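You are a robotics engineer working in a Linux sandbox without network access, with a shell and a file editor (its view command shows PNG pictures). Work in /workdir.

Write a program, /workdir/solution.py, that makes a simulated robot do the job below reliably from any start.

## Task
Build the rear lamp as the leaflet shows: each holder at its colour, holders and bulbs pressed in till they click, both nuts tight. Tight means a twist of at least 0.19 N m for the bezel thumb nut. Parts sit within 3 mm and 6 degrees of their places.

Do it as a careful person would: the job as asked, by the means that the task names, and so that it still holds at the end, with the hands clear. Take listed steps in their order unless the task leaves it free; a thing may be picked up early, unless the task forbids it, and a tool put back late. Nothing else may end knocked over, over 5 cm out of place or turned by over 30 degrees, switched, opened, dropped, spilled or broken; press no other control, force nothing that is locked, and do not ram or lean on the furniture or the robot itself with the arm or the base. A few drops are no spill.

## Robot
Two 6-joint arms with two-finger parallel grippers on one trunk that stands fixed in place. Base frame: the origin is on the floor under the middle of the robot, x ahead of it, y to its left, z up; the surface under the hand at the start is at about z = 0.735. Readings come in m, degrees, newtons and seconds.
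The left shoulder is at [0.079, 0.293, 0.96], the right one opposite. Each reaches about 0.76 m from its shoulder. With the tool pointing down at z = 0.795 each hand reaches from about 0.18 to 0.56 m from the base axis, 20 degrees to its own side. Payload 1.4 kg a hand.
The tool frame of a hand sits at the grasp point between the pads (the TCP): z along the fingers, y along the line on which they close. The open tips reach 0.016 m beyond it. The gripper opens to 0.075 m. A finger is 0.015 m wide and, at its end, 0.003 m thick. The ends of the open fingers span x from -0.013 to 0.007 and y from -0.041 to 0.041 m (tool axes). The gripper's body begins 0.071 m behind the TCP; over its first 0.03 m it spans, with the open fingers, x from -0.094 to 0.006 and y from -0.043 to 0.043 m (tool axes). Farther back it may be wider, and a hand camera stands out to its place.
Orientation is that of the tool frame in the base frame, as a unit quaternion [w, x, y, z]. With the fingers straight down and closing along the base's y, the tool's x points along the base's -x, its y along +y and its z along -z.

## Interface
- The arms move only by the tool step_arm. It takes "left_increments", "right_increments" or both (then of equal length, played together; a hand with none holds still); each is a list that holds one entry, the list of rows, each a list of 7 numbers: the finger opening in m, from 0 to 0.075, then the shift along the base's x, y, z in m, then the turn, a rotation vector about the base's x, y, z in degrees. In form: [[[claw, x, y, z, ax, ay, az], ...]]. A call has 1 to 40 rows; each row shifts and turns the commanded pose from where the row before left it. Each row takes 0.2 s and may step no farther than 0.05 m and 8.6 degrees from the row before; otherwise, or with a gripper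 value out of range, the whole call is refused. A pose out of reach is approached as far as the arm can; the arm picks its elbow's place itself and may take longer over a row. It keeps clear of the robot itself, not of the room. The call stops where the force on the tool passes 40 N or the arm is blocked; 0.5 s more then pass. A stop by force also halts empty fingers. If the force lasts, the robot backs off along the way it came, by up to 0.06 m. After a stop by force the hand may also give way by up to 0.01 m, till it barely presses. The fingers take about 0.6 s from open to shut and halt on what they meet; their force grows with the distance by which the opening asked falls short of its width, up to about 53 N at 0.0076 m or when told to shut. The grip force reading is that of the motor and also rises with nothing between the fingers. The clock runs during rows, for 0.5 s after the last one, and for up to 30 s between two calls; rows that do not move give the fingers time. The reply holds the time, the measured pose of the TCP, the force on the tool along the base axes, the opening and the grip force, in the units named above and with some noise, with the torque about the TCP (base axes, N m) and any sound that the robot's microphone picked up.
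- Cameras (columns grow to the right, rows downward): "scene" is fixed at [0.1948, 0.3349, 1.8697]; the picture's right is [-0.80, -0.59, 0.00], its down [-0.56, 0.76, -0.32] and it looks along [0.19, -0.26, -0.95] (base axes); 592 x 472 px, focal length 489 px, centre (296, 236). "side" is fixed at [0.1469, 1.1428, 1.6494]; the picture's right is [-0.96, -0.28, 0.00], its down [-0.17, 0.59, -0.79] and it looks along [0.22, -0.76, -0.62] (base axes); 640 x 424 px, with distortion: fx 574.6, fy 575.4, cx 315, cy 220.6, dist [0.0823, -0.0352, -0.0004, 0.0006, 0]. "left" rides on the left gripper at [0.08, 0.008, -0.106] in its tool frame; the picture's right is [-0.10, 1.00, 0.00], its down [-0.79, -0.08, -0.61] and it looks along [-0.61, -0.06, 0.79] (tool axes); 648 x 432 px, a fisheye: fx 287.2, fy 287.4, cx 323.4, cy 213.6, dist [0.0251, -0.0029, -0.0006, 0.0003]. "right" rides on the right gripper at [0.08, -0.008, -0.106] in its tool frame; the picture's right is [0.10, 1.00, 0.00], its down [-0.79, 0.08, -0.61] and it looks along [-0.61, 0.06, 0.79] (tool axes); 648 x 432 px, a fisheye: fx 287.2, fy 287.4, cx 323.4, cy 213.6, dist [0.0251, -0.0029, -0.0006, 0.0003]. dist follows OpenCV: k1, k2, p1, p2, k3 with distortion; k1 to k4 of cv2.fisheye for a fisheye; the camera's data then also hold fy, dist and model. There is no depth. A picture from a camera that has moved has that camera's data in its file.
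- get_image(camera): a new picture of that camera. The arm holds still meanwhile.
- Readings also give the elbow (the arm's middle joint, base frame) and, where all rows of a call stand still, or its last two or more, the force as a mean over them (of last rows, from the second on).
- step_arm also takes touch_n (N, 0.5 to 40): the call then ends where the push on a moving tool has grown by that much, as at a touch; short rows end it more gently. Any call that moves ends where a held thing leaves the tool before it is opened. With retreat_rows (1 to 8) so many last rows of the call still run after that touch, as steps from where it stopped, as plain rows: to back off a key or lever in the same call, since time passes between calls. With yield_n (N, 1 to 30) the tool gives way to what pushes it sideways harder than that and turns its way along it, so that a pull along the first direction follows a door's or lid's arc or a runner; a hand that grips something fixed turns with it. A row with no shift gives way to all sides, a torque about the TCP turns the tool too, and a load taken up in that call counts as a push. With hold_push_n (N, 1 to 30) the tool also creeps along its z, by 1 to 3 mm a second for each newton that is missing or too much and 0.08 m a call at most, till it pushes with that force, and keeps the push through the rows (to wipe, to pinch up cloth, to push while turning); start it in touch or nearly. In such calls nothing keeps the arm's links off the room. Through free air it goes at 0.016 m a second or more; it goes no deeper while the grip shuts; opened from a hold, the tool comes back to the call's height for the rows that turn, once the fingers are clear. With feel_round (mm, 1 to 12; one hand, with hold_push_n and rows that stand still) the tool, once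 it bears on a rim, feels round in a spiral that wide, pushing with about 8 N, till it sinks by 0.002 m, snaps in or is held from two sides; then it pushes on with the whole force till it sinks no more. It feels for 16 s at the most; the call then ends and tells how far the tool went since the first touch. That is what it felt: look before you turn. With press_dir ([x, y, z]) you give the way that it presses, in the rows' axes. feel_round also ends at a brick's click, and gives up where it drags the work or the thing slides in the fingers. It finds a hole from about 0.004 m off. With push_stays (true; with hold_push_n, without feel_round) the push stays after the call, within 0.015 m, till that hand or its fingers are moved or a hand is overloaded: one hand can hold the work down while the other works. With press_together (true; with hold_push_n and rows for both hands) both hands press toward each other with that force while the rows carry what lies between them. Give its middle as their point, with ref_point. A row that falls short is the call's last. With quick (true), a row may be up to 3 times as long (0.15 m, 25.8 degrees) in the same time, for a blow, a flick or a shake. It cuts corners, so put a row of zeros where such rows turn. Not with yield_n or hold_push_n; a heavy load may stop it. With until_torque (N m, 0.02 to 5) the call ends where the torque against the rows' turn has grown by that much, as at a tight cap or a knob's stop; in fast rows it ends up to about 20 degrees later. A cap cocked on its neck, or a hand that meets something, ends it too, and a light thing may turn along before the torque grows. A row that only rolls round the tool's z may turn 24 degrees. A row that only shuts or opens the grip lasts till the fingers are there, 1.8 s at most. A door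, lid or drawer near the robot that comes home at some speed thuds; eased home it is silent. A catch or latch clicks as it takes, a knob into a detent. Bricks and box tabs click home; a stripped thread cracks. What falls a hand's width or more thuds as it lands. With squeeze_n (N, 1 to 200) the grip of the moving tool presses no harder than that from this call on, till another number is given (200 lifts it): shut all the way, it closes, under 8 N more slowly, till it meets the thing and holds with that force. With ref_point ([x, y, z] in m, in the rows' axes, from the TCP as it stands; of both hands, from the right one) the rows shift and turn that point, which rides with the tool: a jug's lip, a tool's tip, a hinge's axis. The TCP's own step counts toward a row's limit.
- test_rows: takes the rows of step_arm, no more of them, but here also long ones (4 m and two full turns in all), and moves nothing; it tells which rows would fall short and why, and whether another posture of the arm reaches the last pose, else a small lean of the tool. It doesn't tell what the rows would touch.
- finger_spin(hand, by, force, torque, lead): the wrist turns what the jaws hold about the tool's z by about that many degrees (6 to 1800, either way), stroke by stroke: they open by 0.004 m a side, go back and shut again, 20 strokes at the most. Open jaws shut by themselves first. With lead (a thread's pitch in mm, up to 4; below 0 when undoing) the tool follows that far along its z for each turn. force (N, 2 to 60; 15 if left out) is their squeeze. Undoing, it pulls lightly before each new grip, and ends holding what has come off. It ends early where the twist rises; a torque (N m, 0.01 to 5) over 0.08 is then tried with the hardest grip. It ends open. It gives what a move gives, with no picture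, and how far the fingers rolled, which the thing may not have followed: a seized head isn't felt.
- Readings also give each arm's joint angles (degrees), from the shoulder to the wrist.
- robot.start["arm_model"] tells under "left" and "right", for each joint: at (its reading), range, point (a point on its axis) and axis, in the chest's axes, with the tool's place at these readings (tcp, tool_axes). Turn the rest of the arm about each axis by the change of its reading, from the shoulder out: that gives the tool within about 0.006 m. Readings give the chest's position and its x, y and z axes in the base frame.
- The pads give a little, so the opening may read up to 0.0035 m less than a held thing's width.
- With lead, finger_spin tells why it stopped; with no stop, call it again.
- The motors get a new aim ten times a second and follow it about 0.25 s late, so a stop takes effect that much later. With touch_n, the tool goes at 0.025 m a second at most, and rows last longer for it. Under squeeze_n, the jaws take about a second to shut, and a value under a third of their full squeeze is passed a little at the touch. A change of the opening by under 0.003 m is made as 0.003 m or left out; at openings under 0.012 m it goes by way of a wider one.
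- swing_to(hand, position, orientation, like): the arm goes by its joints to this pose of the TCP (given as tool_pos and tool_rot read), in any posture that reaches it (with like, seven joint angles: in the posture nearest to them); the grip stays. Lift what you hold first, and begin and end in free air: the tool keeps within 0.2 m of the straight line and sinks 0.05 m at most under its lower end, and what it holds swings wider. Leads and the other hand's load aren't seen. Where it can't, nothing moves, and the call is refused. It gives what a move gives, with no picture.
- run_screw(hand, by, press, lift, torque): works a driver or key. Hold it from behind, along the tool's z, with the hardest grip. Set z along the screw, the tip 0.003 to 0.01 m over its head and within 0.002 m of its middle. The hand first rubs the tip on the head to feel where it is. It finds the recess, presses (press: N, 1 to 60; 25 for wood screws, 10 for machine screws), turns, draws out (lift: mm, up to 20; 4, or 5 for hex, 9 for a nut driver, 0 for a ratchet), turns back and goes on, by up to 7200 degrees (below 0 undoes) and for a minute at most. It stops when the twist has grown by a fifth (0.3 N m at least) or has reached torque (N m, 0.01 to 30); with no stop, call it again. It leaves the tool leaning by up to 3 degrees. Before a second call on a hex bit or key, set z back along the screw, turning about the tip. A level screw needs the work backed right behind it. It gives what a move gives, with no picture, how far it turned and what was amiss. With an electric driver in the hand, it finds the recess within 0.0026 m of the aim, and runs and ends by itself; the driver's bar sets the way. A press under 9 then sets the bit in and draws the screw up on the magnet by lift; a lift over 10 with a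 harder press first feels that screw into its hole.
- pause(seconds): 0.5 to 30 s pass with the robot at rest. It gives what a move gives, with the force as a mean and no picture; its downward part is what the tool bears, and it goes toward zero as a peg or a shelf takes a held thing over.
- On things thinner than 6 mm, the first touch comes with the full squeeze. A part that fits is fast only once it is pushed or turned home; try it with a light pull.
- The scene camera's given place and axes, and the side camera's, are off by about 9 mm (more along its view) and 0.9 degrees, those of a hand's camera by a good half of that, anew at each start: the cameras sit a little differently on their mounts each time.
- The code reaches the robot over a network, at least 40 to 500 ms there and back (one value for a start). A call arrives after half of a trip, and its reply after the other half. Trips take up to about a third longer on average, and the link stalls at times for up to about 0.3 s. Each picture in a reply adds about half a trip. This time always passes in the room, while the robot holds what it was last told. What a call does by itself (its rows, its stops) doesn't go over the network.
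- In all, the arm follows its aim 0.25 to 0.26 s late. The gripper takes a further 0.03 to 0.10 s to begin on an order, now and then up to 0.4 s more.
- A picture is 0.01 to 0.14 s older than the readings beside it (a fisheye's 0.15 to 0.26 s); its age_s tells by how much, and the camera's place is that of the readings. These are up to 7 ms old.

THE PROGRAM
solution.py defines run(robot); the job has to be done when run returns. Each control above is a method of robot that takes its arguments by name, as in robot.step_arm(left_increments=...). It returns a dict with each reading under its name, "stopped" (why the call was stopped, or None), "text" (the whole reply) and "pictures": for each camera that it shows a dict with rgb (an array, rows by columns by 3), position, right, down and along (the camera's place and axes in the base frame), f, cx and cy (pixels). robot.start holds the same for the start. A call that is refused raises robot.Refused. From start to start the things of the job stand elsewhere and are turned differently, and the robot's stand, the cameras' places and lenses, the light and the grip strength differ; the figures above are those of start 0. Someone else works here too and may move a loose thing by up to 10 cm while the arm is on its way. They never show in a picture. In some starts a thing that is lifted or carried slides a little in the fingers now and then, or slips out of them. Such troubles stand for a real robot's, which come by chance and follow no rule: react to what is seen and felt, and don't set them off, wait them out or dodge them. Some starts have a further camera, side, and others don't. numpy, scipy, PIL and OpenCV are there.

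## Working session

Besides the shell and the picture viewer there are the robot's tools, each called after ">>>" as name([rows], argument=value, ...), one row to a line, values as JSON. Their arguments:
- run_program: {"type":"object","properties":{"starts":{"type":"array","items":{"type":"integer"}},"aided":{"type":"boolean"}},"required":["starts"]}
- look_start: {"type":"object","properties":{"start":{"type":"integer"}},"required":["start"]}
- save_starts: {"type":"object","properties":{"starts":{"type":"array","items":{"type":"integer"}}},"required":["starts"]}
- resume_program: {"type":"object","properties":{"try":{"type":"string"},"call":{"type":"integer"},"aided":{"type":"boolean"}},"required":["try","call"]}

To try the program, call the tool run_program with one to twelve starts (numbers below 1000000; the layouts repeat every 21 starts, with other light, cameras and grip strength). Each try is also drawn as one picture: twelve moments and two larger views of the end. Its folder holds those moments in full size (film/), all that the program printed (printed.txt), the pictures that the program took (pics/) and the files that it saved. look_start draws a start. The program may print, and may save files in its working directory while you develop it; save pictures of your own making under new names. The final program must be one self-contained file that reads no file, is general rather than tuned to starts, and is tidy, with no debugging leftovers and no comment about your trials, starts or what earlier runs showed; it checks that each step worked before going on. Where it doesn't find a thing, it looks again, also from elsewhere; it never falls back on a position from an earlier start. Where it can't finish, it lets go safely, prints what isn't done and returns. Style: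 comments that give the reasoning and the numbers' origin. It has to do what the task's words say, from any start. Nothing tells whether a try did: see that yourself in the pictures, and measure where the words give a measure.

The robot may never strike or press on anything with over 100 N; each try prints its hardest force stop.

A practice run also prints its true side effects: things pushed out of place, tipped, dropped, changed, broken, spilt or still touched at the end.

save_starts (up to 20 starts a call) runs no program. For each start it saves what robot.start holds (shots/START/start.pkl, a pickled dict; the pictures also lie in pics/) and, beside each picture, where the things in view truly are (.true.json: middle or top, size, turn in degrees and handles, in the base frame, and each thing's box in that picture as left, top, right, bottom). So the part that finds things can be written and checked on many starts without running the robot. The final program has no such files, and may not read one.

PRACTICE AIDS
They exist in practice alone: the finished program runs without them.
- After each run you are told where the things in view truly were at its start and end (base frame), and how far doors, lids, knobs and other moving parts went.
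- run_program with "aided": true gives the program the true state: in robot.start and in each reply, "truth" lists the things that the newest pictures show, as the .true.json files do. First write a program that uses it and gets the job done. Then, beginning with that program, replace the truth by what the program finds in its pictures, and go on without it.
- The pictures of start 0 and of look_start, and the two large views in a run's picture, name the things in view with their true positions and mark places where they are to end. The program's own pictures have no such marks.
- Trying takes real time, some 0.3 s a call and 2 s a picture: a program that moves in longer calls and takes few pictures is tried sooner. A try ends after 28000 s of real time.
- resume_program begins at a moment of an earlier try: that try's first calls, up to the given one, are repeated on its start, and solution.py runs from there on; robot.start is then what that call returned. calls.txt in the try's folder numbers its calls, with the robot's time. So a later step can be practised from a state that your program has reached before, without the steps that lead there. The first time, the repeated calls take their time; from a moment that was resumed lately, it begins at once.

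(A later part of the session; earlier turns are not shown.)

```bash
cd /workdir && cat src/p3_shape.py src/p4_parts.py
```

```text
# ----------------------------------------------------------------------------------------------
# Shapes: solids give distances (for clearance and for hidden edges), edges are what is fitted
# to the pictures. They are written in millimetres.
# ----------------------------------------------------------------------------------------------

class Box:
    def __init__(self, xs, ys, zs, R=None):
        limits = np.array([xs, ys, zs], float) * MM
        self.centre, self.half, self.R = limits.mean(1), np.ptp(limits, axis=1) / 2, R

    def distance(self, points):
        points = points if self.R is None else points @ self.R
        x, y, z = (np.abs(points[..., i] - self.centre[i]) - self.half[i] for i in range(3))
        return np.sqrt(sum(np.maximum(d, 0) ** 2 for d in (x, y, z))) + np.minimum(np.maximum(np.maximum(x, y), z), 0)

    def met_by(self, eye, rays):
        eye, rays = (eye, rays) if self.R is None else (eye @ self.R, rays @ self.R)
        ends = (self.centre - eye + np.array([[-1], [1]]) * (self.half + MM))[..., None] / (rays.T + 1e-12)
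        return np.maximum(ends.min(0).max(0), 0) < ends.max(0).min(0)


class Rod:
    """An upright cylinder."""

    def __init__(self, radius, zs, x=0, y=0):
        self.centre, self.radius, self.half = np.array([x, y, np.mean(zs)]) * MM, radius * MM, np.ptp(zs) / 2 * MM

    def distance(self, points):
        x, y, z = (points[..., i] - self.centre[i] for i in range(3))
        r, z = np.sqrt(x * x + y * y) - self.radius, np.abs(z) - self.half
        return np.sqrt(np.maximum(r, 0) ** 2 + np.maximum(z, 0) ** 2) + np.minimum(np.maximum(r, z), 0)


class Turned:
    """A solid of revolution about z, from the (radius, height) corners of its section."""
    CELL, RIM = 0.2 * MM, 60 * MM

    def __init__(self, section):
        self.section = np.array(section, float) * MM
        self.low = self.section[:, 1].min() - self.RIM
        inside = np.zeros((int(np.ptp(self.section[:, 1]) / self.CELL + 2 * self.RIM / self.CELL),
                           int((self.section[:, 0].max() + self.RIM) / self.CELL)), np.uint8)
        cv2.fillPoly(inside, [np.round((self.section - [0, self.low]) / self.CELL).astype(np.int32)], 1)
        self.table = (cv2.distanceTransform(1 - inside, cv2.DIST_L2, cv2.DIST_MASK_PRECISE)
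                      - np.maximum(cv2.distanceTransform(inside, cv2.DIST_L2, cv2.DIST_MASK_PRECISE) - 1, 0)) * self.CELL

    def distance(self, points):
        col = np.minimum(np.hypot(points[..., 0], points[..., 1]) / self.CELL + 0.5, self.table.shape[1] - 1)
        row = np.clip((points[..., 2] - self.low) / self.CELL + 0.5, 0, self.table.shape[0] - 1)
        return self.table[row.astype(int), col.astype(int)]


class Line:
    def __init__(self, a, b, step=4):
        a, b = np.array(a, float), np.array(b, float)
        n = max(2, int(np.linalg.norm(b - a) / step))
        self.points = (a + (np.arange(n)[:, None] + 0.5) / n * (b - a)) * MM
        self.tangents = np.tile(unit(b - a), (n, 1))

    def seen_from(self, eye):
        return self.points, self.tangents


class Circle(Line):
    def __init__(self, radius, z, x=0, y=0):
        R = turn(2, np.linspace(0, 2 * np.pi, int(np.clip(2.5 * radius, 12, 40)), endpoint=False))
        self.points, self.tangents = (R[..., 0] * radius + [x, y, z]) * MM, R[..., 1]


class Wall:
    """The two outlines of a cylinder or cone between two (radius, height) pairs."""

    def __init__(self, a, b, x=0, y=0):
        self.a, self.b, self.centre = np.array(a, float) * MM, np.array(b, float) * MM, np.array([x, y, 0]) * MM
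        n = max(3, int(np.linalg.norm(self.b - self.a) / (2 * MM)))
        self.along = (np.arange(n)[:, None] + 1) / (n + 1)

    def seen_from(self, eye):
        eye = eye - self.centre
        (r, z), (dr, dz) = self.a, self.b - self.a
        graze = (r + dr / dz * (eye[2] - z)) / (np.hypot(eye[0], eye[1]) + 1e-9)
        if abs(graze) > 0.95:                             # seen end-on, it has no outline
            return np.zeros((0, 3)), np.zeros((0, 3))
        points, tangents = [], []
        for side in (1, -1):
            out = turn(2, np.arctan2(eye[1], eye[0]) + side * np.arccos(graze))[:, 0]
            step = out * dr + EZ * dz
            points.append(self.centre + out * r + EZ * z + self.along * step)
            tangents.append(np.tile(side * unit(step), (len(self.along), 1)))
        return np.concatenate(points), np.concatenate(tangents)


class Ball:
    """The outline of a sphere on the z axis, above a given height."""

    def __init__(self, radius, z, above):
        self.radius, self.centre, self.above = radius * MM, EZ * z * MM, above * MM

    def seen_from(self, eye):
        toward, near = unit(eye - self.centre), self.radius / np.linalg.norm(eye - self.centre)
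        R = swing(EZ, toward) @ turn(2, np.linspace(0, 2 * np.pi, 36, endpoint=False))
        points = self.centre + self.radius * (toward * near + R[..., 0] * np.sqrt(1 - near ** 2))
        keep = points[:, 2] > self.above
        return points[keep], R[keep, :, 1]


class Bevel:
    """A chamfered top edge: its upper crease shows from outside, its lower one from across the top."""

    def __init__(self, a, b, z, size):
        self.corner, self.out = np.r_[a, z] * MM, np.cross(unit(np.r_[np.subtract(b, a), 0]), EZ)
        self.near = Line(np.r_[a, z] - size * self.out, np.r_[b, z] - size * self.out, 6)
        self.far = Line(np.r_[a, z - size], np.r_[b, z - size], 6)

    def seen_from(self, eye):
        return (self.near if (eye - self.corner) @ self.out > 0 else self.far).seen_from(eye)


def corners(xs, ys):
    return [(xs[0], ys[0]), (xs[1], ys[0]), (xs[1], ys[1]), (xs[0], ys[1])]


def sides(points):
    return zip(points, points[1:] + points[:1])


def outline(points, z, step=4):
    return [Line([*a, z], [*b, z], step) for a, b in sides(points)]


class Shape:
    def __init__(self, solids, edges, holes=(), grey=False):
        self.solids, self.edges, self.holes, self.grey = solids, edges, holes, grey
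        points = np.concatenate([edge.seen_from(np.array([0.3, 0, 0]))[0] for edge in edges])
        self.middle = (points.min(0) + points.max(0)) / 2
        self.radius = np.linalg.norm(points - self.middle, axis=1).max() + 3 * MM
        self.skin = np.r_[points[::3], points[::3] * [1, 1, 0]]      # stands for the shape while it is carried

    def distance(self, points):
        d = np.array(np.min([solid.distance(points) for solid in self.solids], 0))
        near = d < 3 * MM
        if self.holes and near.any():
            d[near] = np.max([d[near]] + [-hole.distance(points[near]) for hole in self.holes], 0)
        return d

    def seen_from(self, eye):
        """Points and tangents of all edges, hidden or not, and the edge that each belongs to."""
        parts = [edge.seen_from(eye) for edge in self.edges]
        return (np.concatenate([p for p, _ in parts]), np.concatenate([t for _, t in parts]),
                np.repeat(np.arange(len(parts)), [len(p) for p, _ in parts]))


class Body:
    """A shape at a pose. `expect` states what is known of the pose before looking."""
    SIGHT_STEPS = np.r_[np.arange(1, 24), np.arange(24, 90, 3)] * MM

    def __init__(self, shape, pose):
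        self.shape, self.pose, self.skin = shape, pose, shape.skin
        self.expect([10 * MM] * 3, [10 * DEG] * 3)

    def expect(self, shift_sd, turn_sd, axes=np.eye(3)):
        both = np.kron(np.eye(2), axes)
        self.guess, self.stiffness = self.pose, both * np.r_[shift_sd, turn_sd] ** -2.0 @ both.T
        return self

    def expect_level(self, shift_sd, yaw_sd):
        return self.expect([shift_sd, shift_sd, 0.02 * MM], [0.01 * DEG, 0.01 * DEG, yaw_sd])

    @property
    def middle(self):
        return self.pose.out(self.shape.middle)

    def distance(self, points):
        return self.shape.distance(self.pose.into(points))

    def hides(self, points, eye):
        """Whether the sight lines from the points to the eye pass through this body."""
        toward, gap = unit(eye - points), self.middle - points
        nearest = np.clip(np.sum(gap * toward, -1), 0, self.SIGHT_STEPS[-1])[:, None]
        hidden = np.linalg.norm(gap - nearest * toward, axis=-1) < self.shape.radius
        if hidden.any():
            path = points[hidden, None] + self.SIGHT_STEPS[:, None] * toward[hidden, None]
            hidden[hidden] = self.distance(path).min(1) < -0.25 * MM
        return hidden

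    def visible_edges(self, view, others=()):
        """Edge points and tangents (own frame) and edge numbers that show in the view."""
        eye = view.camera.p
        local, tangents, number = self.shape.seen_from(self.pose.into(eye))
        points = self.pose.out(local)
        keep = view.sees(points) & (np.linalg.norm(points - eye, axis=1) < FARTHEST)
        for body in [self, *(other for other in others if other is not self)]:
            if keep.any():
                keep[keep] = ~body.hides(points[keep], eye)
        return local[keep], tangents[keep], number[keep]


FARTHEST = 0.45                 # beyond this a pixel is over 1.5 mm wide, and edges run together
VIEW_SD = np.r_[[1 * MM] * 3, [0.2 * DEG] * 3]        # what the arm's error model leaves unexplained
EDGE_BIAS = 0.3                 # pixels by which blur shifts a whole edge toward its dark side


def edge_sightings(views, bodies, others=()):
    """A function that measures the bodies' edges in the views, for `adjust`."""
    shown = [(view, body, body.visible_edges(view, [*bodies, *others])) for view in views for body in bodies]

    def measure(reach):
        for view, body, (local, tangents, number) in shown:
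            if len(local) >= 4:
                points = body.pose.out(local)
                uv, normal = view.across(points, tangents @ body.pose.R.T)
                offset, contrast = view.find_edges(uv, normal, reach)
                yield view, body, points, uv, normal, offset, edge_weight(offset, contrast, reach), number
    return measure


def adjust(views, bodies, measure, reaches, view_sd=VIEW_SD, arms=()):
    """Least-squares fit of the bodies' poses to what is measured in the views. Each view may
    leave the pose that its arm's model gives by view_sd, and the errors of `arms` are fitted too."""
    slot = {id(x): slice(6 * i, 6 * i + 6) for i, x in enumerate([*views, *bodies])}
    n, k = 6 * len(slot), len(Arm.ERROR_SD)
    slot.update({id(arm): slice(n + k * i, n + k * i + k) for i, arm in enumerate(arms)})
    n += k * len(arms)
    for reach in reaches:
        H, b = np.zeros((n, n)), np.zeros(n)
        priors = [(body, body.stiffness, body.guess.minus(body.pose)) for body in bodies]
        for x, stiffness, off in priors + [(arm, np.diag(Arm.ERROR_SD ** -2.0), Arm.ERROR_MEAN - arm.error) for arm in arms]:
            H[slot[id(x)], slot[id(x)]], b[slot[id(x)]] = stiffness, stiffness @ off
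        for view in views:
            A, model = np.zeros((6, n)), view.reckoned()
            A[:, slot[id(view)]] = np.eye(6)
            if view.arm in arms:
                A[:, slot[id(view.arm)]] = np.transpose([model.minus(view.reckoned(d)) for d in 1e-6 * np.eye(k)]) / 1e-6
            A, off = A / view_sd[:, None], model.minus(view.tool) / view_sd
            trust = 1 / (1 + off @ off / 40)
            H, b = H + trust * A.T @ A, b + trust * A.T @ off
        for view, body, points, uv, normal, offset, weight, number in measure(reach):
            J = pose_jacobian(view, points, uv, normal, body.pose.p)
            J = np.c_[J, -J[:, :3], -np.cross(points - view.tool.p, J[:, :3]), offset]
            sums = (number == np.unique(number)[:, None]) * weight           # each edge's bias is left open
            shared = sums @ J
            M = J.T @ (J * weight[:, None]) - shared.T @ (shared / (sums.sum(1) + EDGE_BIAS ** -2)[:, None])
            where = np.r_[slot[id(body)], slot[id(view)]]
            H[np.ix_(where, where)] += M[:12, :12]
            b[where] += M[:12, 12]
        change = np.linalg.solve(H, b)
        for view in views:
            view.put(view.tool.nudged(change[slot[id(view)]]))
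        for body in bodies:
            body.pose = body.pose.nudged(change[slot[id(body)]])
        for arm in arms:
            arm.error = arm.error + change[slot[id(arm)]]


def fit(views, bodies, others=(), reaches=(4, 3, 2), **options):
    for reach in reaches:
        adjust(views, bodies, edge_sightings(views, bodies, others), (reach, reach), **options)


def agreement(views, body, others=()):
    """Share of the body's visible edge points that have an edge within a pixel, and their number."""
    found = [weight * 0.4 ** 2 * (1 + (offset / 0.625) ** 2) ** 2 * (np.abs(offset) < 1)
             for *_, offset, weight, _ in edge_sightings(views, [body], others)(2.5)]
    return (np.concatenate(found).mean(), sum(map(len, found))) if found else (0.0, 0)


# ----------------------------------------------------------------------------------------------
# The lamp's parts and the furniture of the job. All sizes were measured from hand-camera
# pictures; each frame has its origin on the underside, in the middle.
# ----------------------------------------------------------------------------------------------

SOCKETS = {"orange": -102, "red": -34, "blue": 34, "white": 102}      # along the housing
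STUDS = (-162, 162)
DECK, POST_TOP, STUD_TOP = 20, 49, 77
BOARD_TOP = 9
RAILS = ((-52, 20), (0, 23))                                          # across the rack, and top
RACK_HOLES = (-114, -38, 38, 114)

HOUSING = Shape(
    [Box((-180, 180), (-48, 48), (0, DECK - 0.5))]
    + [Rod(r, (DECK - 1, top), x) for x in STUDS for r, top in ((9, POST_TOP), (3, STUD_TOP))],
    [Bevel(a, b, DECK, 1) for a, b in sides(corners((-180, 180), (-48, 48)))]
    + [Circle(r, DECK, x) for x in SOCKETS.values() for r in (16.9, 9.5)]
    + [line for x in SOCKETS.values() for line in outline(corners((x - 26, x + 26), (-45, -33)), DECK)]
    + [Wall((r, low), (r, top), x) for x in STUDS for r, low, top in ((9, DECK, POST_TOP), (2.9, POST_TOP, STUD_TOP))]
    + [Circle(9, DECK, x) for x in STUDS],
    holes=[Rod(9, (8, 30), x) for x in SOCKETS.values()], grey=True)

BOARD = Shape([Box((-149, 149), (-87.5, 87.5), (0, BOARD_TOP))],
              outline(corners((-149, 149), (-87.5, 87.5)), BOARD_TOP, 6))

RACK = Shape(
    [Box((-149.5, 149.5), (-79.5, 79.5), (0, BOARD_TOP))]
    + [Box((-140, 140), (y - 13.75, y + 13.75), (0, top)) for y, top in RAILS]
    + [Rod(2, (0, 17), x, 46) for x in (-38, 38)],
    outline(corners((-149.5, 149.5), (-79.5, 79.5)), BOARD_TOP, 6)
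    + [line for y, top in RAILS for line in outline(corners((-140, 140), (y - 13.75, y + 13.75)), top, 8)]
    + [Circle(8.9, top, x, y) for x in RACK_HOLES for y, top in RAILS],
    holes=[Rod(8.9, (BOARD_TOP, 40), x, y) for x in RACK_HOLES for y, _ in RAILS])

BEZEL = Shape(
    [Box((-132, 132), (-33, 33), (0, 5)), Box((-176, 176), (-14, 14), (0, 5))],
    outline(corners((-132, 132), (-33, 33)), 5, 5)
    + [Line([side * a, b, 5], [side * c, d, 5]) for side in (-1, 1)
       for a, b, c, d in ((134, -14, 176, -14), (176, -14, 176, 14), (176, 14, 134, 14))]
    + [Circle(26.4, 5, x) for x in SOCKETS.values()] + [Circle(3.75, 5, x) for x in STUDS],
    holes=[Rod(26.4, (-9, 14), x) for x in SOCKETS.values()] + [Rod(3.75, (-9, 14), x) for x in STUDS], grey=True)

BEZEL_LIES = 24                                                       # on its rest, over the table
REST = Shape([Box((-111, 111), (-32, 32), (0, 6))] + [Box((x - 6, x + 6), (-32, 32), (0, BEZEL_LIES)) for x in (-68, 68)],
             outline(corners((-111, 111), (-32, 32)), 6))

LEANING = turn(0, -29 * DEG)                                          # the leaflet, an A3 sheet on an easel
LEAFLET = Shape([Box((-215, 215), (-2, 6), (0, 300), LEANING), Box((-215, 215), (0, 150), (0, 3))],
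                [Line([x, 0, 0], LEANING @ [x, 0, 297]) for x in (-215, 215)], grey=True)

HOLDER = Shape(
    [Turned([(0, 0), (7.85, 0), (7.85, 10.2), (11.35, 10.2), (11.35, 30), (8.6, 30), (8.6, 15), (0, 15)])],
    [Circle(7.55, 0.3), Wall((7.85, 0), (7.85, 10.2)), Circle(11.35, 10.2), Wall((11.35, 10.2), (11.35, 30)),
     Circle(11.35, 30), Circle(8.6, 30)])

GLOBE = [(12.15 * np.cos(a), 34.8 + 12.15 * np.sin(a)) for a in np.linspace(-22, 90, 9) * DEG]
BULB = Shape(
    [Turned([(0, 1.7), (7.45, 1.7), (7.45, 18), *GLOBE])],
    [Circle(7.45, 1.7), Wall((7.45, 1.7), (7.45, 18)), Circle(7.45, 18), Wall((7.4, 20), GLOBE[0]), Ball(12.15, 34.8, GLOBE[0][1])])

CUP = Shape(
    [Turned([(12, 0), (25.2, 0), (25.2, 26), (22.9, 26), (19, 13), (12, 6)])],
    [Circle(25.2, 0.3), Wall((25.2, 0), (25.2, 26)), Circle(25.2, 25.7), Circle(22.9, 26), Circle(12, 6)])

LENS = Shape(
    [Turned([(0, 0), (28.9, 0), (28.9, 8.6), (25.7, 8.6), (25, 37.3), (0, 37.3)])],
    [Circle(28.9, 0), Circle(28.9, 8.6), Wall((28.9, 0), (28.9, 8.6)), Wall((25.7, 8.6), (25.05, 36.2)), Circle(24.45, 37.2)])

NUT = Shape(
    [Turned([(2.8, 0), (7, 0), (7, 6), (12, 6), (12, 17), (2.8, 17)])],
    [Circle(7, 0), Wall((7, 0), (7, 6)), Circle(12, 6), Wall((12, 6), (12, 17)), Circle(12, 17), Circle(2.8, 17)])


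def directions(step):
    """Frames whose z axes cover the sphere, about `step` apart."""
    tilts = np.linspace(0, np.pi, int(round(np.pi / step)) + 1)
    pairs = np.concatenate([grid([t], np.linspace(0, 2 * np.pi, max(1, int(2 * np.pi * np.sin(t) / step)), endpoint=False))
                            for t in tilts])
    return turn(2, pairs[:, 1]) @ turn(1, pairs[:, 0])


class Kind:
    """A kind of round part. It is held by its axis at the first height in `grips` (the others
    serve only to move it to a better place), with the fingertips `bite` beyond that point.
    Going into the lamp it could first touch with its origin at height `entry`, and ends at `seat`.
    `lies` is its axis's tilt when it rests on its side."""

    def __init__(self, name, shape, grips, bite, squeeze, entry, seat, lies):
        self.name, self.shape, self.squeeze, self.lies = name, shape, squeeze, lies * DEG
        self.grips, self.bite, self.entry, self.seat = np.array(grips) * MM, bite * MM, entry * MM, seat * MM
        section = shape.solids[0].section
        self.width, self.length = self.width_at(self.grips[0]), np.ptp(section[:, 1])
        self.middle = EZ * (section[:, 1].min() + self.length / 2)
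        rings = [ring for a, b in sides(list(section)) for ring in np.linspace(a, b, int(np.linalg.norm(b - a) / (7 * MM)) + 2)[:-1]]
        self.skin = np.concatenate([turn(2, np.arange(12) * np.pi / 6)[..., 0] * r + EZ * z for r, z in rings if r > 0])
        cells = grid(*[span(0.03, self.width / 7)] * 3) + self.middle
        heights = self.middle[2] + np.linspace(-0.42, 0.42, 20) * self.length
        width = np.interp(cells[:, 2], heights, [self.width_at(z) for z in heights], 0, 0)
        self.core = self.thinned(cells[np.hypot(cells[:, 0], cells[:, 1]) < 0.425 * width], 32)
        self.outlines = np.array([self.outline(tilt) for tilt in np.linspace(0, np.pi, 37)])

    def width_at(self, height):
        return 2 * float(0.05 - self.shape.distance(np.array([0.05, 0, height])))

    @staticmethod
    def thinned(rows, n):
        return rows[np.linspace(0, len(rows) - 1, n).astype(int)]

    def outline(self, tilt):
        """The edges that show from this angle off the axis, at a usual distance."""
        eye = self.middle + 0.2 * turn(1, tilt)[:, 2]
        points, tangents, _ = self.shape.seen_from(eye)
        return self.thinned(np.c_[points, tangents][~Body(self.shape, Pose()).hides(points, eye)], 56)


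# A holder needs the full squeeze for its press; glass and thin walls get about half of it.
KINDS = {kind.name: kind for kind in (
    Kind("holder", HOLDER, grips=(21, 27, 14), bite=6.5, squeeze=200, entry=DECK, seat=10, lies=90),
    Kind("cup", CUP, grips=(17,), bite=7.5, squeeze=25, entry=40, seat=DECK, lies=90),
    Kind("bulb", BULB, grips=(34.8, 11), bite=7.5, squeeze=30, entry=38.3, seat=24.5, lies=81),
    Kind("lens", LENS, grips=(26,), bite=7.5, squeeze=25, entry=46, seat=40, lies=97),
    Kind("nut", NUT, grips=(11.5,), bite=4.5, squeeze=30, entry=STUD_TOP, seat=54, lies=90))}

# What there is, in the order in which it is looked for: big things first, as they hide small ones.
STOCK = {("lens", "amber"): 1, ("lens", "red"): 2, ("lens", "clear"): 1, ("cup", "grey"): 4,
         **{("holder", colour): 1 for colour in SOCKETS}, ("nut", "brass"): 2, ("bulb", "amber"): 1, ("bulb", "clear"): 3}


class Part(Body):
    def __init__(self, sort, pose):
        self.sort, self.kind = sort, KINDS[sort[0]]
        super().__init__(self.kind.shape, pose)
        self.skin = self.kind.skin

    def crowds(self, other):
        """Whether the two are too near each other to be both there."""
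        return np.linalg.norm((self.middle - other.middle)[:2]) < 0.4 * (self.kind.width + other.kind.width)

    def __str__(self):
        return " ".join(self.sort[::-1])
```

```bash
cd /workdir && cat src/p5_find.py src/p5b_parts.py
```

```text
# ----------------------------------------------------------------------------------------------
# Finding things
# ----------------------------------------------------------------------------------------------

# Colours against the table's, as View.colours gives them, with their spread.
COLOURS = {"orange": ((0.55, -0.34, 0.4), (0.12, 0.14, 0.5)),
           "red": ((1.0, 0.06, 0.3), (0.25, 0.1, 0.6)),
           "blue": ((-0.14, 0.58, 0.1), (0.12, 0.15, 0.6)),
           "white": ((0.14, 0.16, 0.55), (0.08, 0.08, 0.25)),
           "deck": ((0.19, 0.11, -0.6), (0.1, 0.1, 0.3))}


def likeness(colours, name):
    mean, sd = COLOURS[name]
    return np.exp(-0.5 * np.sum(((colours - np.float32(mean)) / np.float32(sd)) ** 2, -1))


def ring_mean(image, inner, outer):
    """The mean of an image over a ring round each pixel."""
    r = np.hypot(*np.meshgrid(span(outer, 1), span(outer, 1)))
    ring = np.float32((r >= inner) & (r <= outer))
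    return cv2.filter2D(np.float32(image), -1, ring / ring.sum(), borderType=cv2.BORDER_CONSTANT)


def find_rings(view):
    """Rough places of the sockets' coloured rings on the dark deck, from one picture."""
    cell, eye = 1.5 * MM, view.camera.p
    cells = span(0.3, cell)
    plane = grid(eye[0] + cells, eye[1] + cells, [TABLE + DECK * MM]).reshape(len(cells), len(cells), 3)
    uv = view.project(plane)
    colours, shown = sample(view.colours(), uv), sample(view.open_pixels(), uv, cv2.INTER_NEAREST)
    dark = shown * (colours[..., 2] < cv2.dilate(colours[..., 2] * shown, np.ones((21, 21))) - 0.3)
    setting = ring_mean(dark, 14, 18) * ring_mean(dark, 0, 4) * (ring_mean(shown, 0, 13) > 0.98)
    rings = {}
    for name in SOCKETS:
        score = ring_mean(likeness(colours, name), 6.5, 10.5) * setting
        if score.max() > 0.2:
            rings[name] = plane.reshape(-1, 3)[score.argmax()]
    spaced = lambda a, b: abs(np.linalg.norm(rings[a] - rings[b]) / abs(SOCKETS[a] - SOCKETS[b]) / MM - 1) < 0.2
    return {a: place for a, place in rings.items() if any(spaced(a, b) for b in rings if b != a)}


def calibrate_on_housing(views):
    """Finds the housing, and with it the arms' errors: first from the rings, then from all edges."""
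    rings = [find_rings(view) for view in views]
    places = {name: [r[name] for r in rings if name in r] for name in SOCKETS}
    if min(map(len, places.values())) < 2:
        raise Trouble("the housing's four sockets are not in sight")
    row = np.array([np.median(p, 0) for p in places.values()])
    along = row[-1] - row[0]
    housing = Body(HOUSING, flat(*row.mean(0)[:2], TABLE, np.arctan2(along[1], along[0]))).expect_level(0.05, 20 * DEG)
    sightings = [(view, np.repeat([[SOCKETS[name] * MM, 0, DECK * MM] for name in r], 2, 0),
                  np.repeat(view.project(np.array(list(r.values()))), 2, 0), np.tile(np.eye(2), (len(r), 1)))
                 for view, r in zip(views, rings) if r]

    def measure(reach):
        for view, local, seen, normal in sightings:
            points = housing.pose.out(local)
            uv = view.project(points)
            offset = np.sum((seen - uv) * normal, 1)
            yield view, housing, points, uv, normal, offset, 1 / (1 + (offset / reach) ** 2) ** 2, np.arange(len(uv))

    views = [s[0] for s in sightings]
    arms = list({view.arm.hand: view.arm for view in views}.values())
    adjust(views, [housing], measure, (80, 40, 20, 10, 5, 3), arms=arms)
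    fit(views, [housing], arms=arms)
    return housing


def search_flat(views, shape, foot, xs, ys, yaws):
    """The level pose within these bounds whose top edges are best borne out by the pictures.
    The pictures' edges are gathered in a map for each height, over which the shape is slid."""
    cell = 2 * MM
    local, tangents, _ = shape.seen_from(EZ)
    level = np.abs(tangents[:, 2]) < 0.1
    local, tangents = local[level][::2], tangents[level][::2]
    heights, layer = np.unique(np.round(local[:, 2] / (3 * MM)), return_inverse=True)
    pad = int(shape.radius / cell) + 2
    nx, ny = int(np.ptp(xs) / cell) + 1, int(np.ptp(ys) / cell) + 1
    plane = grid(xs[0] + cell * np.arange(-pad, nx + pad), ys[0] + cell * np.arange(-pad, ny + pad), [foot])
    maps, weight = np.zeros((len(heights), 8, len(plane)), np.float32), np.full((len(heights), 1, len(plane)), 0.5)
    for view in views:
        near = np.nonzero(np.linalg.norm(plane - view.camera.p, axis=1) < 0.36)[0]
        for k in range(len(heights)):
            points = plane[near] + EZ * local[layer == k, 2].mean()
            uv = view.project(points)
            shown = sample(view.open_pixels(), uv, cv2.INTER_NEAREST) > 0
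            points, uv = points[shown], uv[shown]
            dx, dy = view.project(points + EX * MM) - uv, view.project(points + EY * MM) - uv
            for way, angle in enumerate(np.arange(8) * np.pi / 8):
                maps[k, way, near[shown]] += view.edge_support(uv, (dx * np.cos(angle) + dy * np.sin(angle))[:, ::-1] * [1, -1])
            weight[k, 0, near[shown]] += 1
    maps = np.float32(maps / weight).reshape(len(heights), 8, nx + 2 * pad, ny + 2 * pad)
    found = []
    for yaw in yaws:
        steps = np.round(local @ turn(2, yaw).T / cell).astype(int) + pad
        ways = np.round((np.arctan2(tangents[:, 1], tangents[:, 0]) + yaw) * 8 / np.pi).astype(int) % 8
        score = sum(maps[k, way, i:i + nx, j:j + ny] for k, way, (i, j, _) in zip(layer, ways, steps))
        i, j = np.unravel_index(score.argmax(), score.shape)
        found.append((score[i, j], flat(xs[0] + i * cell, ys[0] + j * cell, foot, yaw)))
    return Body(shape, max(found, key=lambda f: f[0])[1]).expect_level(5 * MM, 2 * DEG)


def support(views, body, shifts, others=()):
    """How well the pictures' edges bear out the body, at each of these shifts from its pose."""
    total, count = np.zeros(len(shifts)), 0
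    for view in views:
        local, tangents, _ = body.visible_edges(view, others)
        points = body.pose.out(local)
        normal = view.across(points, tangents @ body.pose.R.T)[1]
        total += view.edge_support(view.project(points + shifts[:, None]), normal).sum(1)
        count += len(points)
    return total / (count + 20)


# Tints against the table's: middle, direction of the long axis (degrees), long and short spread.
PAINTS = {"table": ((-0.01, 0), 0, 0.04, 0.04), "wood": ((0.375, -0.18), -60, 0.07, 0.028),
          "grey": ((0.18, 0.08), -63, 0.08, 0.04), "orange": ((0.71, -0.75), -75, 0.28, 0.09),
          "red": ((1.2, 0.02), 0, 0.27, 0.13), "blue": ((-0.18, 0.62), 0, 0.12, 0.13),
          "brass": ((0.32, -0.5), -72, 0.18, 0.055), "amber": ((0.62, -0.14), -45, 0.16, 0.1)}
PAINT_OF = {"white": "grey", "clear": "grey", ("lens", "amber"): "orange"}


def paint_of(sort):
    return list(PAINTS).index(PAINT_OF.get(sort) or PAINT_OF.get(sort[1], sort[1]))


def paint_maps(view):
    """For each paint, the chance that a pixel shows it (0 to 255)."""
    if "paints" not in view.cache:
        tints = cv2.GaussianBlur(view.tints(), (0, 0), 0.8)
        odds = []
        for middle, way, *sd in PAINTS.values():
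            d = (tints - np.float32(middle)) @ np.float32(turn(2, way * DEG)[:2, :2] / sd)
            odds.append(1 / np.square(np.square(1 + (d[..., 0] ** 2 + d[..., 1] ** 2) / 6)) / np.float32(np.sqrt(np.prod(sd))))
        view.cache["paints"] = (255 * np.array(odds) / (sum(odds) + 0.01)).astype(np.uint8)
    return view.cache["paints"]


def blank_out(view, bodies):
    """Takes the grey furniture out of a view's grey paint, so that grey parts stand out, and the
    leaflet, which has pictures of all the parts, out of the view altogether."""
    rows, cols = view.rgb.shape[:2]
    rays = view.ray(grid(np.arange(0, rows, 2) + 0.5, np.arange(0, cols, 2) + 0.5)[:, ::-1])
    for body in bodies:
        if body.shape.grey:
            met = np.any([box.met_by(body.pose.into(view.camera.p), rays @ body.pose.R)
                          for box in body.shape.solids if isinstance(box, Box)], 0)
            layer = view.open_pixels() if body.shape is LEAFLET else paint_maps(view)[list(PAINTS).index("grey")]
            layer *= np.kron(~met.reshape(rows // 2, -1), np.ones((2, 2), bool))


def room_distance(points, bodies, reach=15 * MM):
    """Distance of points to the table, or to the nearest body that is within reach of them."""
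    x, y, z = (np.ascontiguousarray(points[..., i]) for i in range(3))
    gap, low, high = z - TABLE, np.array([x.min(), y.min(), z.min()]) if x.size else 0, [x.max(), y.max(), z.max()] if x.size else 0
    for body in bodies:
        middle, radius = body.middle, body.shape.radius
        if np.linalg.norm(middle - np.clip(middle, low, high)) < radius + np.max(reach):
            near = (x - middle[0]) ** 2 + (y - middle[1]) ** 2 + (z - middle[2]) ** 2 < (radius + reach) ** 2
            gap[near] = np.minimum(gap[near], body.distance(points[near]))
    return gap


class Votes:
    """Cells of space over the table, each with the share of views that show each paint there."""
    CELL = 4 * MM

    def __init__(self, views, xs, ys, top=56 * MM):
        axes = np.arange(*xs, self.CELL), np.arange(*ys, self.CELL), TABLE + np.arange(6 * MM, top, 1.5 * self.CELL)
        self.size, self.cells = tuple(map(len, axes)), grid(*axes)
        votes, self.weight = np.zeros((len(PAINTS), len(self.cells)), np.float32), np.zeros(len(self.cells), np.float32)
        for view in views:
            reach = np.linalg.norm(self.cells - view.camera.p, axis=1)
            near = np.nonzero(reach < 0.34)[0]
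            uv = view.project(self.cells[near])
            shown = sample(view.open_pixels(), uv, cv2.INTER_NEAREST) > 0
            near, (col, row) = near[shown], np.round(uv[shown]).astype(int).T
            votes[:, near] += paint_maps(view)[:, row, col] / 255 * (0.2 / reach[near]) ** 2
            self.weight[near] += (0.2 / reach[near]) ** 2
        self.share = votes / (self.weight + 0.3)

    def peaks(self, sort, bodies, count):
        """Places where a part of this sort may be, likeliest first."""
        kind, share = KINDS[sort[0]], self.share[paint_of(sort)].reshape(self.size)
        blur = kind.width / 4 / self.CELL
        share = ndimage.gaussian_filter(share, (blur, blur, 0)) - ndimage.gaussian_filter(share, (2.5 * blur, 2.5 * blur, 0))
        some = share > 0.02
        height = room_distance(self.cells[some.ravel()], bodies)
        share[some] *= np.exp(-0.5 * ((height - min(kind.width, kind.length) / 2) / (7 * MM)) ** 2)
        tops = np.nonzero(((share == ndimage.maximum_filter(share, (5, 5, 9))) & (share > 0.03)).ravel())[0]
        places = self.cells[tops[np.argsort(-share.ravel()[tops])]]
        taken = [body for body in bodies if isinstance(body, Part)]
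        return [place for place in places
                if all(np.linalg.norm((place - part.middle)[:2]) > part.kind.width / 2 + 4 * MM for part in taken)][:count]


def views_of(views, point, radius, count=7):
    """The nearest views that show a ball round the point."""
    ball = point + radius * np.r_[np.eye(3), -np.eye(3)[:2]]
    ranked = sorted((np.linalg.norm(view.camera.p - point) / (view.sees(ball).mean() ** 2 + 1e-3), i) for i, view in enumerate(views))
    return [views[i] for reach, i in ranked[:count] if reach < FARTHEST]


def unrest(kind, poses, bodies):
    """By how much a part at these poses sinks into things, or lacks support to some side."""
    skin = poses.out(kind.skin)
    gap = room_distance(skin, bodies)
    out = turn(2, np.arange(8) * np.pi / 4)[..., 0] @ np.swapaxes(skin - poses.out(kind.middle[None]), -1, -2)
    return np.maximum(-gap.min(-1), np.where(out > -3 * MM, gap[..., None, :], 1).min(-1).max(-1))


def likely_poses(views, sort, centre, bodies, count=3):
    """Tries a part in every direction and at every shift within reach against the pictures'
    edges and paints. A small shift only slides its outline, so each view is scored once."""
    kind, frames = KINDS[sort[0]], directions(14 * DEG)
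    shifts = grid(span(15 * MM, 1.5 * MM), span(15 * MM, 1.5 * MM), span(10 * MM, 2 * MM))
    score = np.zeros((len(frames), len(shifts)), np.float32)
    for view in views:
        toward = unit(view.camera.p - centre) @ frames
        R = frames @ turn(2, np.arctan2(toward[:, 1], toward[:, 0]))
        outline = kind.outlines[np.round(np.arccos(np.clip(toward[:, 2], -1, 1)) / np.pi * 36).astype(int)]
        pose = Pose(centre - R @ kind.middle, R)
        uv, normal = view.across(pose.out(outline[..., :3]).reshape(-1, 3), (outline[..., 3:] @ np.swapaxes(R, 1, 2)).reshape(-1, 3))
        way = np.round(np.arctan2(normal[:, 1], normal[:, 0]) * 8 / np.pi).astype(int).reshape(len(R), -1) % 8
        slide = np.round(view.project(centre + shifts) - view.project(centre)).astype(int)
        low, size, pad = slide.min(0), np.ptp(slide, axis=0) + 1, 200
        shown = view.open_pixels()
        maps = np.concatenate([view.edge_maps(), paint_maps(view)[None, paint_of(sort)]]) * shown + 60 * (1 - shown)
        windows = np.lib.stride_tricks.sliding_window_view(np.pad(maps, ((0, 0), (pad, pad), (pad, pad)), constant_values=60), size[::-1], (1, 2))
        for layer, pixels, weight in ((way, uv.reshape(len(R), -1, 2), 0.7), (8, view.project(pose.out(kind.core)), 0.3)):
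            corner = np.clip(np.round(pixels).astype(int) + low + pad, 0, np.array(windows.shape[2:0:-1]) - 1)
            total = windows[layer, corner[..., 1], corner[..., 0]].sum(1, dtype=np.uint16)
            score += total[:, slide[:, 1] - low[1], slide[:, 0] - low[0]] * np.float32(weight / 255 / pixels.shape[1] / len(views))
    best = np.argpartition(-score, 6, axis=1)[:, :6].ravel()
    which = np.repeat(np.arange(len(frames)), 6)
    poses = Pose(centre + shifts[best] - frames[which] @ kind.middle, frames[which])
    score = score[which, best] - 0.015 * np.maximum(unrest(kind, poses, bodies) / MM - 2.5, 0)
    score += usualness(poses.axis)
    found = []
    for k in np.argsort(-score):
        if score[k] < max(0.2, score.max() - 0.06) or len(found) == count:
            break
        if all(angle_between(poses[k].axis, pose.axis) > 40 * DEG for pose in found):
            found.append(poses[k])
    return found


def paint_share(views, part, others):
    """How much of what shows of the part has its paint."""
    points, shares = part.pose.out(part.kind.core), []
    for view in views:
        shown = view.sees(points)
        for body in others:
            shown &= ~body.hides(points, view.camera.p)
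        shares += list(sample(paint_maps(view)[paint_of(part.sort)], view.project(points[shown])) / 255)
    return np.mean(shares) if shares else 0.0


FIXED = VIEW_SD / 100
PRESENT = 0.33                  # real parts rate 0.4 (clear bulbs) to 0.9, bare table under 0.2


def rating(views, part, others):
    """How well the pictures bear out the part at its pose, by its edges and its paint (0 to 1)."""
    return agreement(views, part, others)[0] ** 0.7 * paint_share(views, part, others) ** 0.3


def usualness(axis):
    """Parts mostly stand, often lie, and are hardly ever upside down."""
    return 0.02 * axis[..., 2] + 0.02 * (axis[..., 2] > 0.9)


def refine(views, part, others):
    """Fits a part to the views, which stay as they were, and rates the result."""
    tools = [view.tool for view in views]
    fit(views, [part.expect([3 * MM] * 3, [6 * DEG] * 3)], others, (3, 2), view_sd=VIEW_SD / 2)
    merit = rating(views, part, others) + usualness(part.pose.axis)
    for view, tool in zip(views, tools):
        view.put(tool)
    return merit - 0.03 * max(abs(unrest(part.kind, part.pose, others)) / MM - 2, 0)


def rack_places(kind, bodies):
    """The poses in which parts of this kind stand in the rack's holes."""
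    y, z = {"holder": (RAILS[0][0], 9.8), "bulb": (RAILS[1][0], 7.5)}.get(kind.name, (None, None))
    return [body.pose @ flat(x * MM, y * MM, z * MM) for body in bodies if body.shape is RACK and z for x in RACK_HOLES]


def find_parts(views, wanted, bodies, xs, ys, hints=()):
    """The wanted parts (sort: number) that show within the bounds, beside the known bodies.
    Besides the places that the paints point to, the hints' poses and the rack's holes are tried."""
    for view in views:
        blank_out(view, bodies)
    votes, found = Votes(views, xs, ys), []
    for kind in dict.fromkeys(KINDS[name] for name, _ in wanted):
        rated, known = [], bodies + found
        for sort in [sort for sort in wanted if sort[0] == kind.name and wanted[sort] > 0]:
            tries = [(pose.out(kind.middle), pose) for pose in rack_places(kind, bodies) + [h.pose for h in hints if h.sort == sort]]
            tries = [(centre, pose) for centre, pose in tries if xs[0] < centre[0] < xs[1] and ys[0] < centre[1] < ys[1]]
            for centre, given in tries + [(centre, None) for centre in votes.peaks(sort, known, 2 * wanted[sort] + 2)]:
                near, others = views_of(views, centre, kind.width / 2), [b for b in known if b.distance(centre) < 0.06]
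                for pose in [] if len(near) < 2 else [given] if given else likely_poses(near, sort, centre, others):
                    part = Part(sort, pose)
                    rated.append((refine(near, part, others), part))
                    part.merit = rated[-1][0]   #D
        find_parts.log = getattr(find_parts, "log", [])[-300:] + [p for _, p in rated]   #D
        for merit, part in sorted(rated, key=lambda r: -r[0]):
            crowded = any(part.crowds(other) for other in bodies + found if isinstance(other, Part))
            if merit > PRESENT and not crowded and sum(p.sort == part.sort for p in found) < wanted[part.sort]:
                found.append(part)
    return found


def find_table_ends(views):
    """How far to the right and to the left the table has been seen. A wall stands at its right
    end, and a bench beyond its left one."""
    ys = span(0.95, 4 * MM)
    cells, table = grid(np.arange(0.25, 0.7, 0.01), ys, [TABLE]), False
    for view in views:
        uv = view.project(cells)
        table |= (sample(paint_maps(view)[0] * view.open_pixels(), uv) > 200) & (np.linalg.norm(cells - view.camera.p, axis=1) < 0.7)
    ys = ys[table.reshape(-1, len(ys)).mean(0) > 0.25]
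    return np.array([ys.min(), ys.max()])


def find_leaflet(views, bezel):
    """The leaflet stands behind the bezel, and hides a strip of the table that is as wide as itself."""
    votes = Votes(views, (bezel.pose.p[0] - 0.05, bezel.pose.p[0] + 0.26), (bezel.pose.p[1] - 0.45, bezel.pose.p[1] + 0.45), 7 * MM)
    table, found = votes.share[0].reshape(votes.size[:2]), []
    cells = grid(span(0.12, Votes.CELL), span(0.26, Votes.CELL), [0]).reshape(61, -1, 3)
    for yaw in -np.pi / 2 + span(16 * DEG, 1 * DEG):
        along, behind = np.abs(cells @ turn(2, yaw)[:, 0]), cells @ turn(2, yaw)[:, 1]
        hidden = (along < 0.21) & (behind > 0) & (behind < 0.03)
        around = (along < 0.235) & (behind > -0.012) & (behind < 0.03) & ~hidden
        score = cv2.filter2D(table, -1, np.float32(around / around.sum() - 2 * hidden / hidden.sum()), borderType=cv2.BORDER_CONSTANT)
        score[:20] = score[-12:] = -1
        found.append((score.max(), flat(*votes.cells[score.argmax(), :2], TABLE, yaw)))
    return Body(LEAFLET, max(found, key=lambda f: f[0])[1].shifted(EX * 7 * MM))       # the cells lie 6 mm up
```

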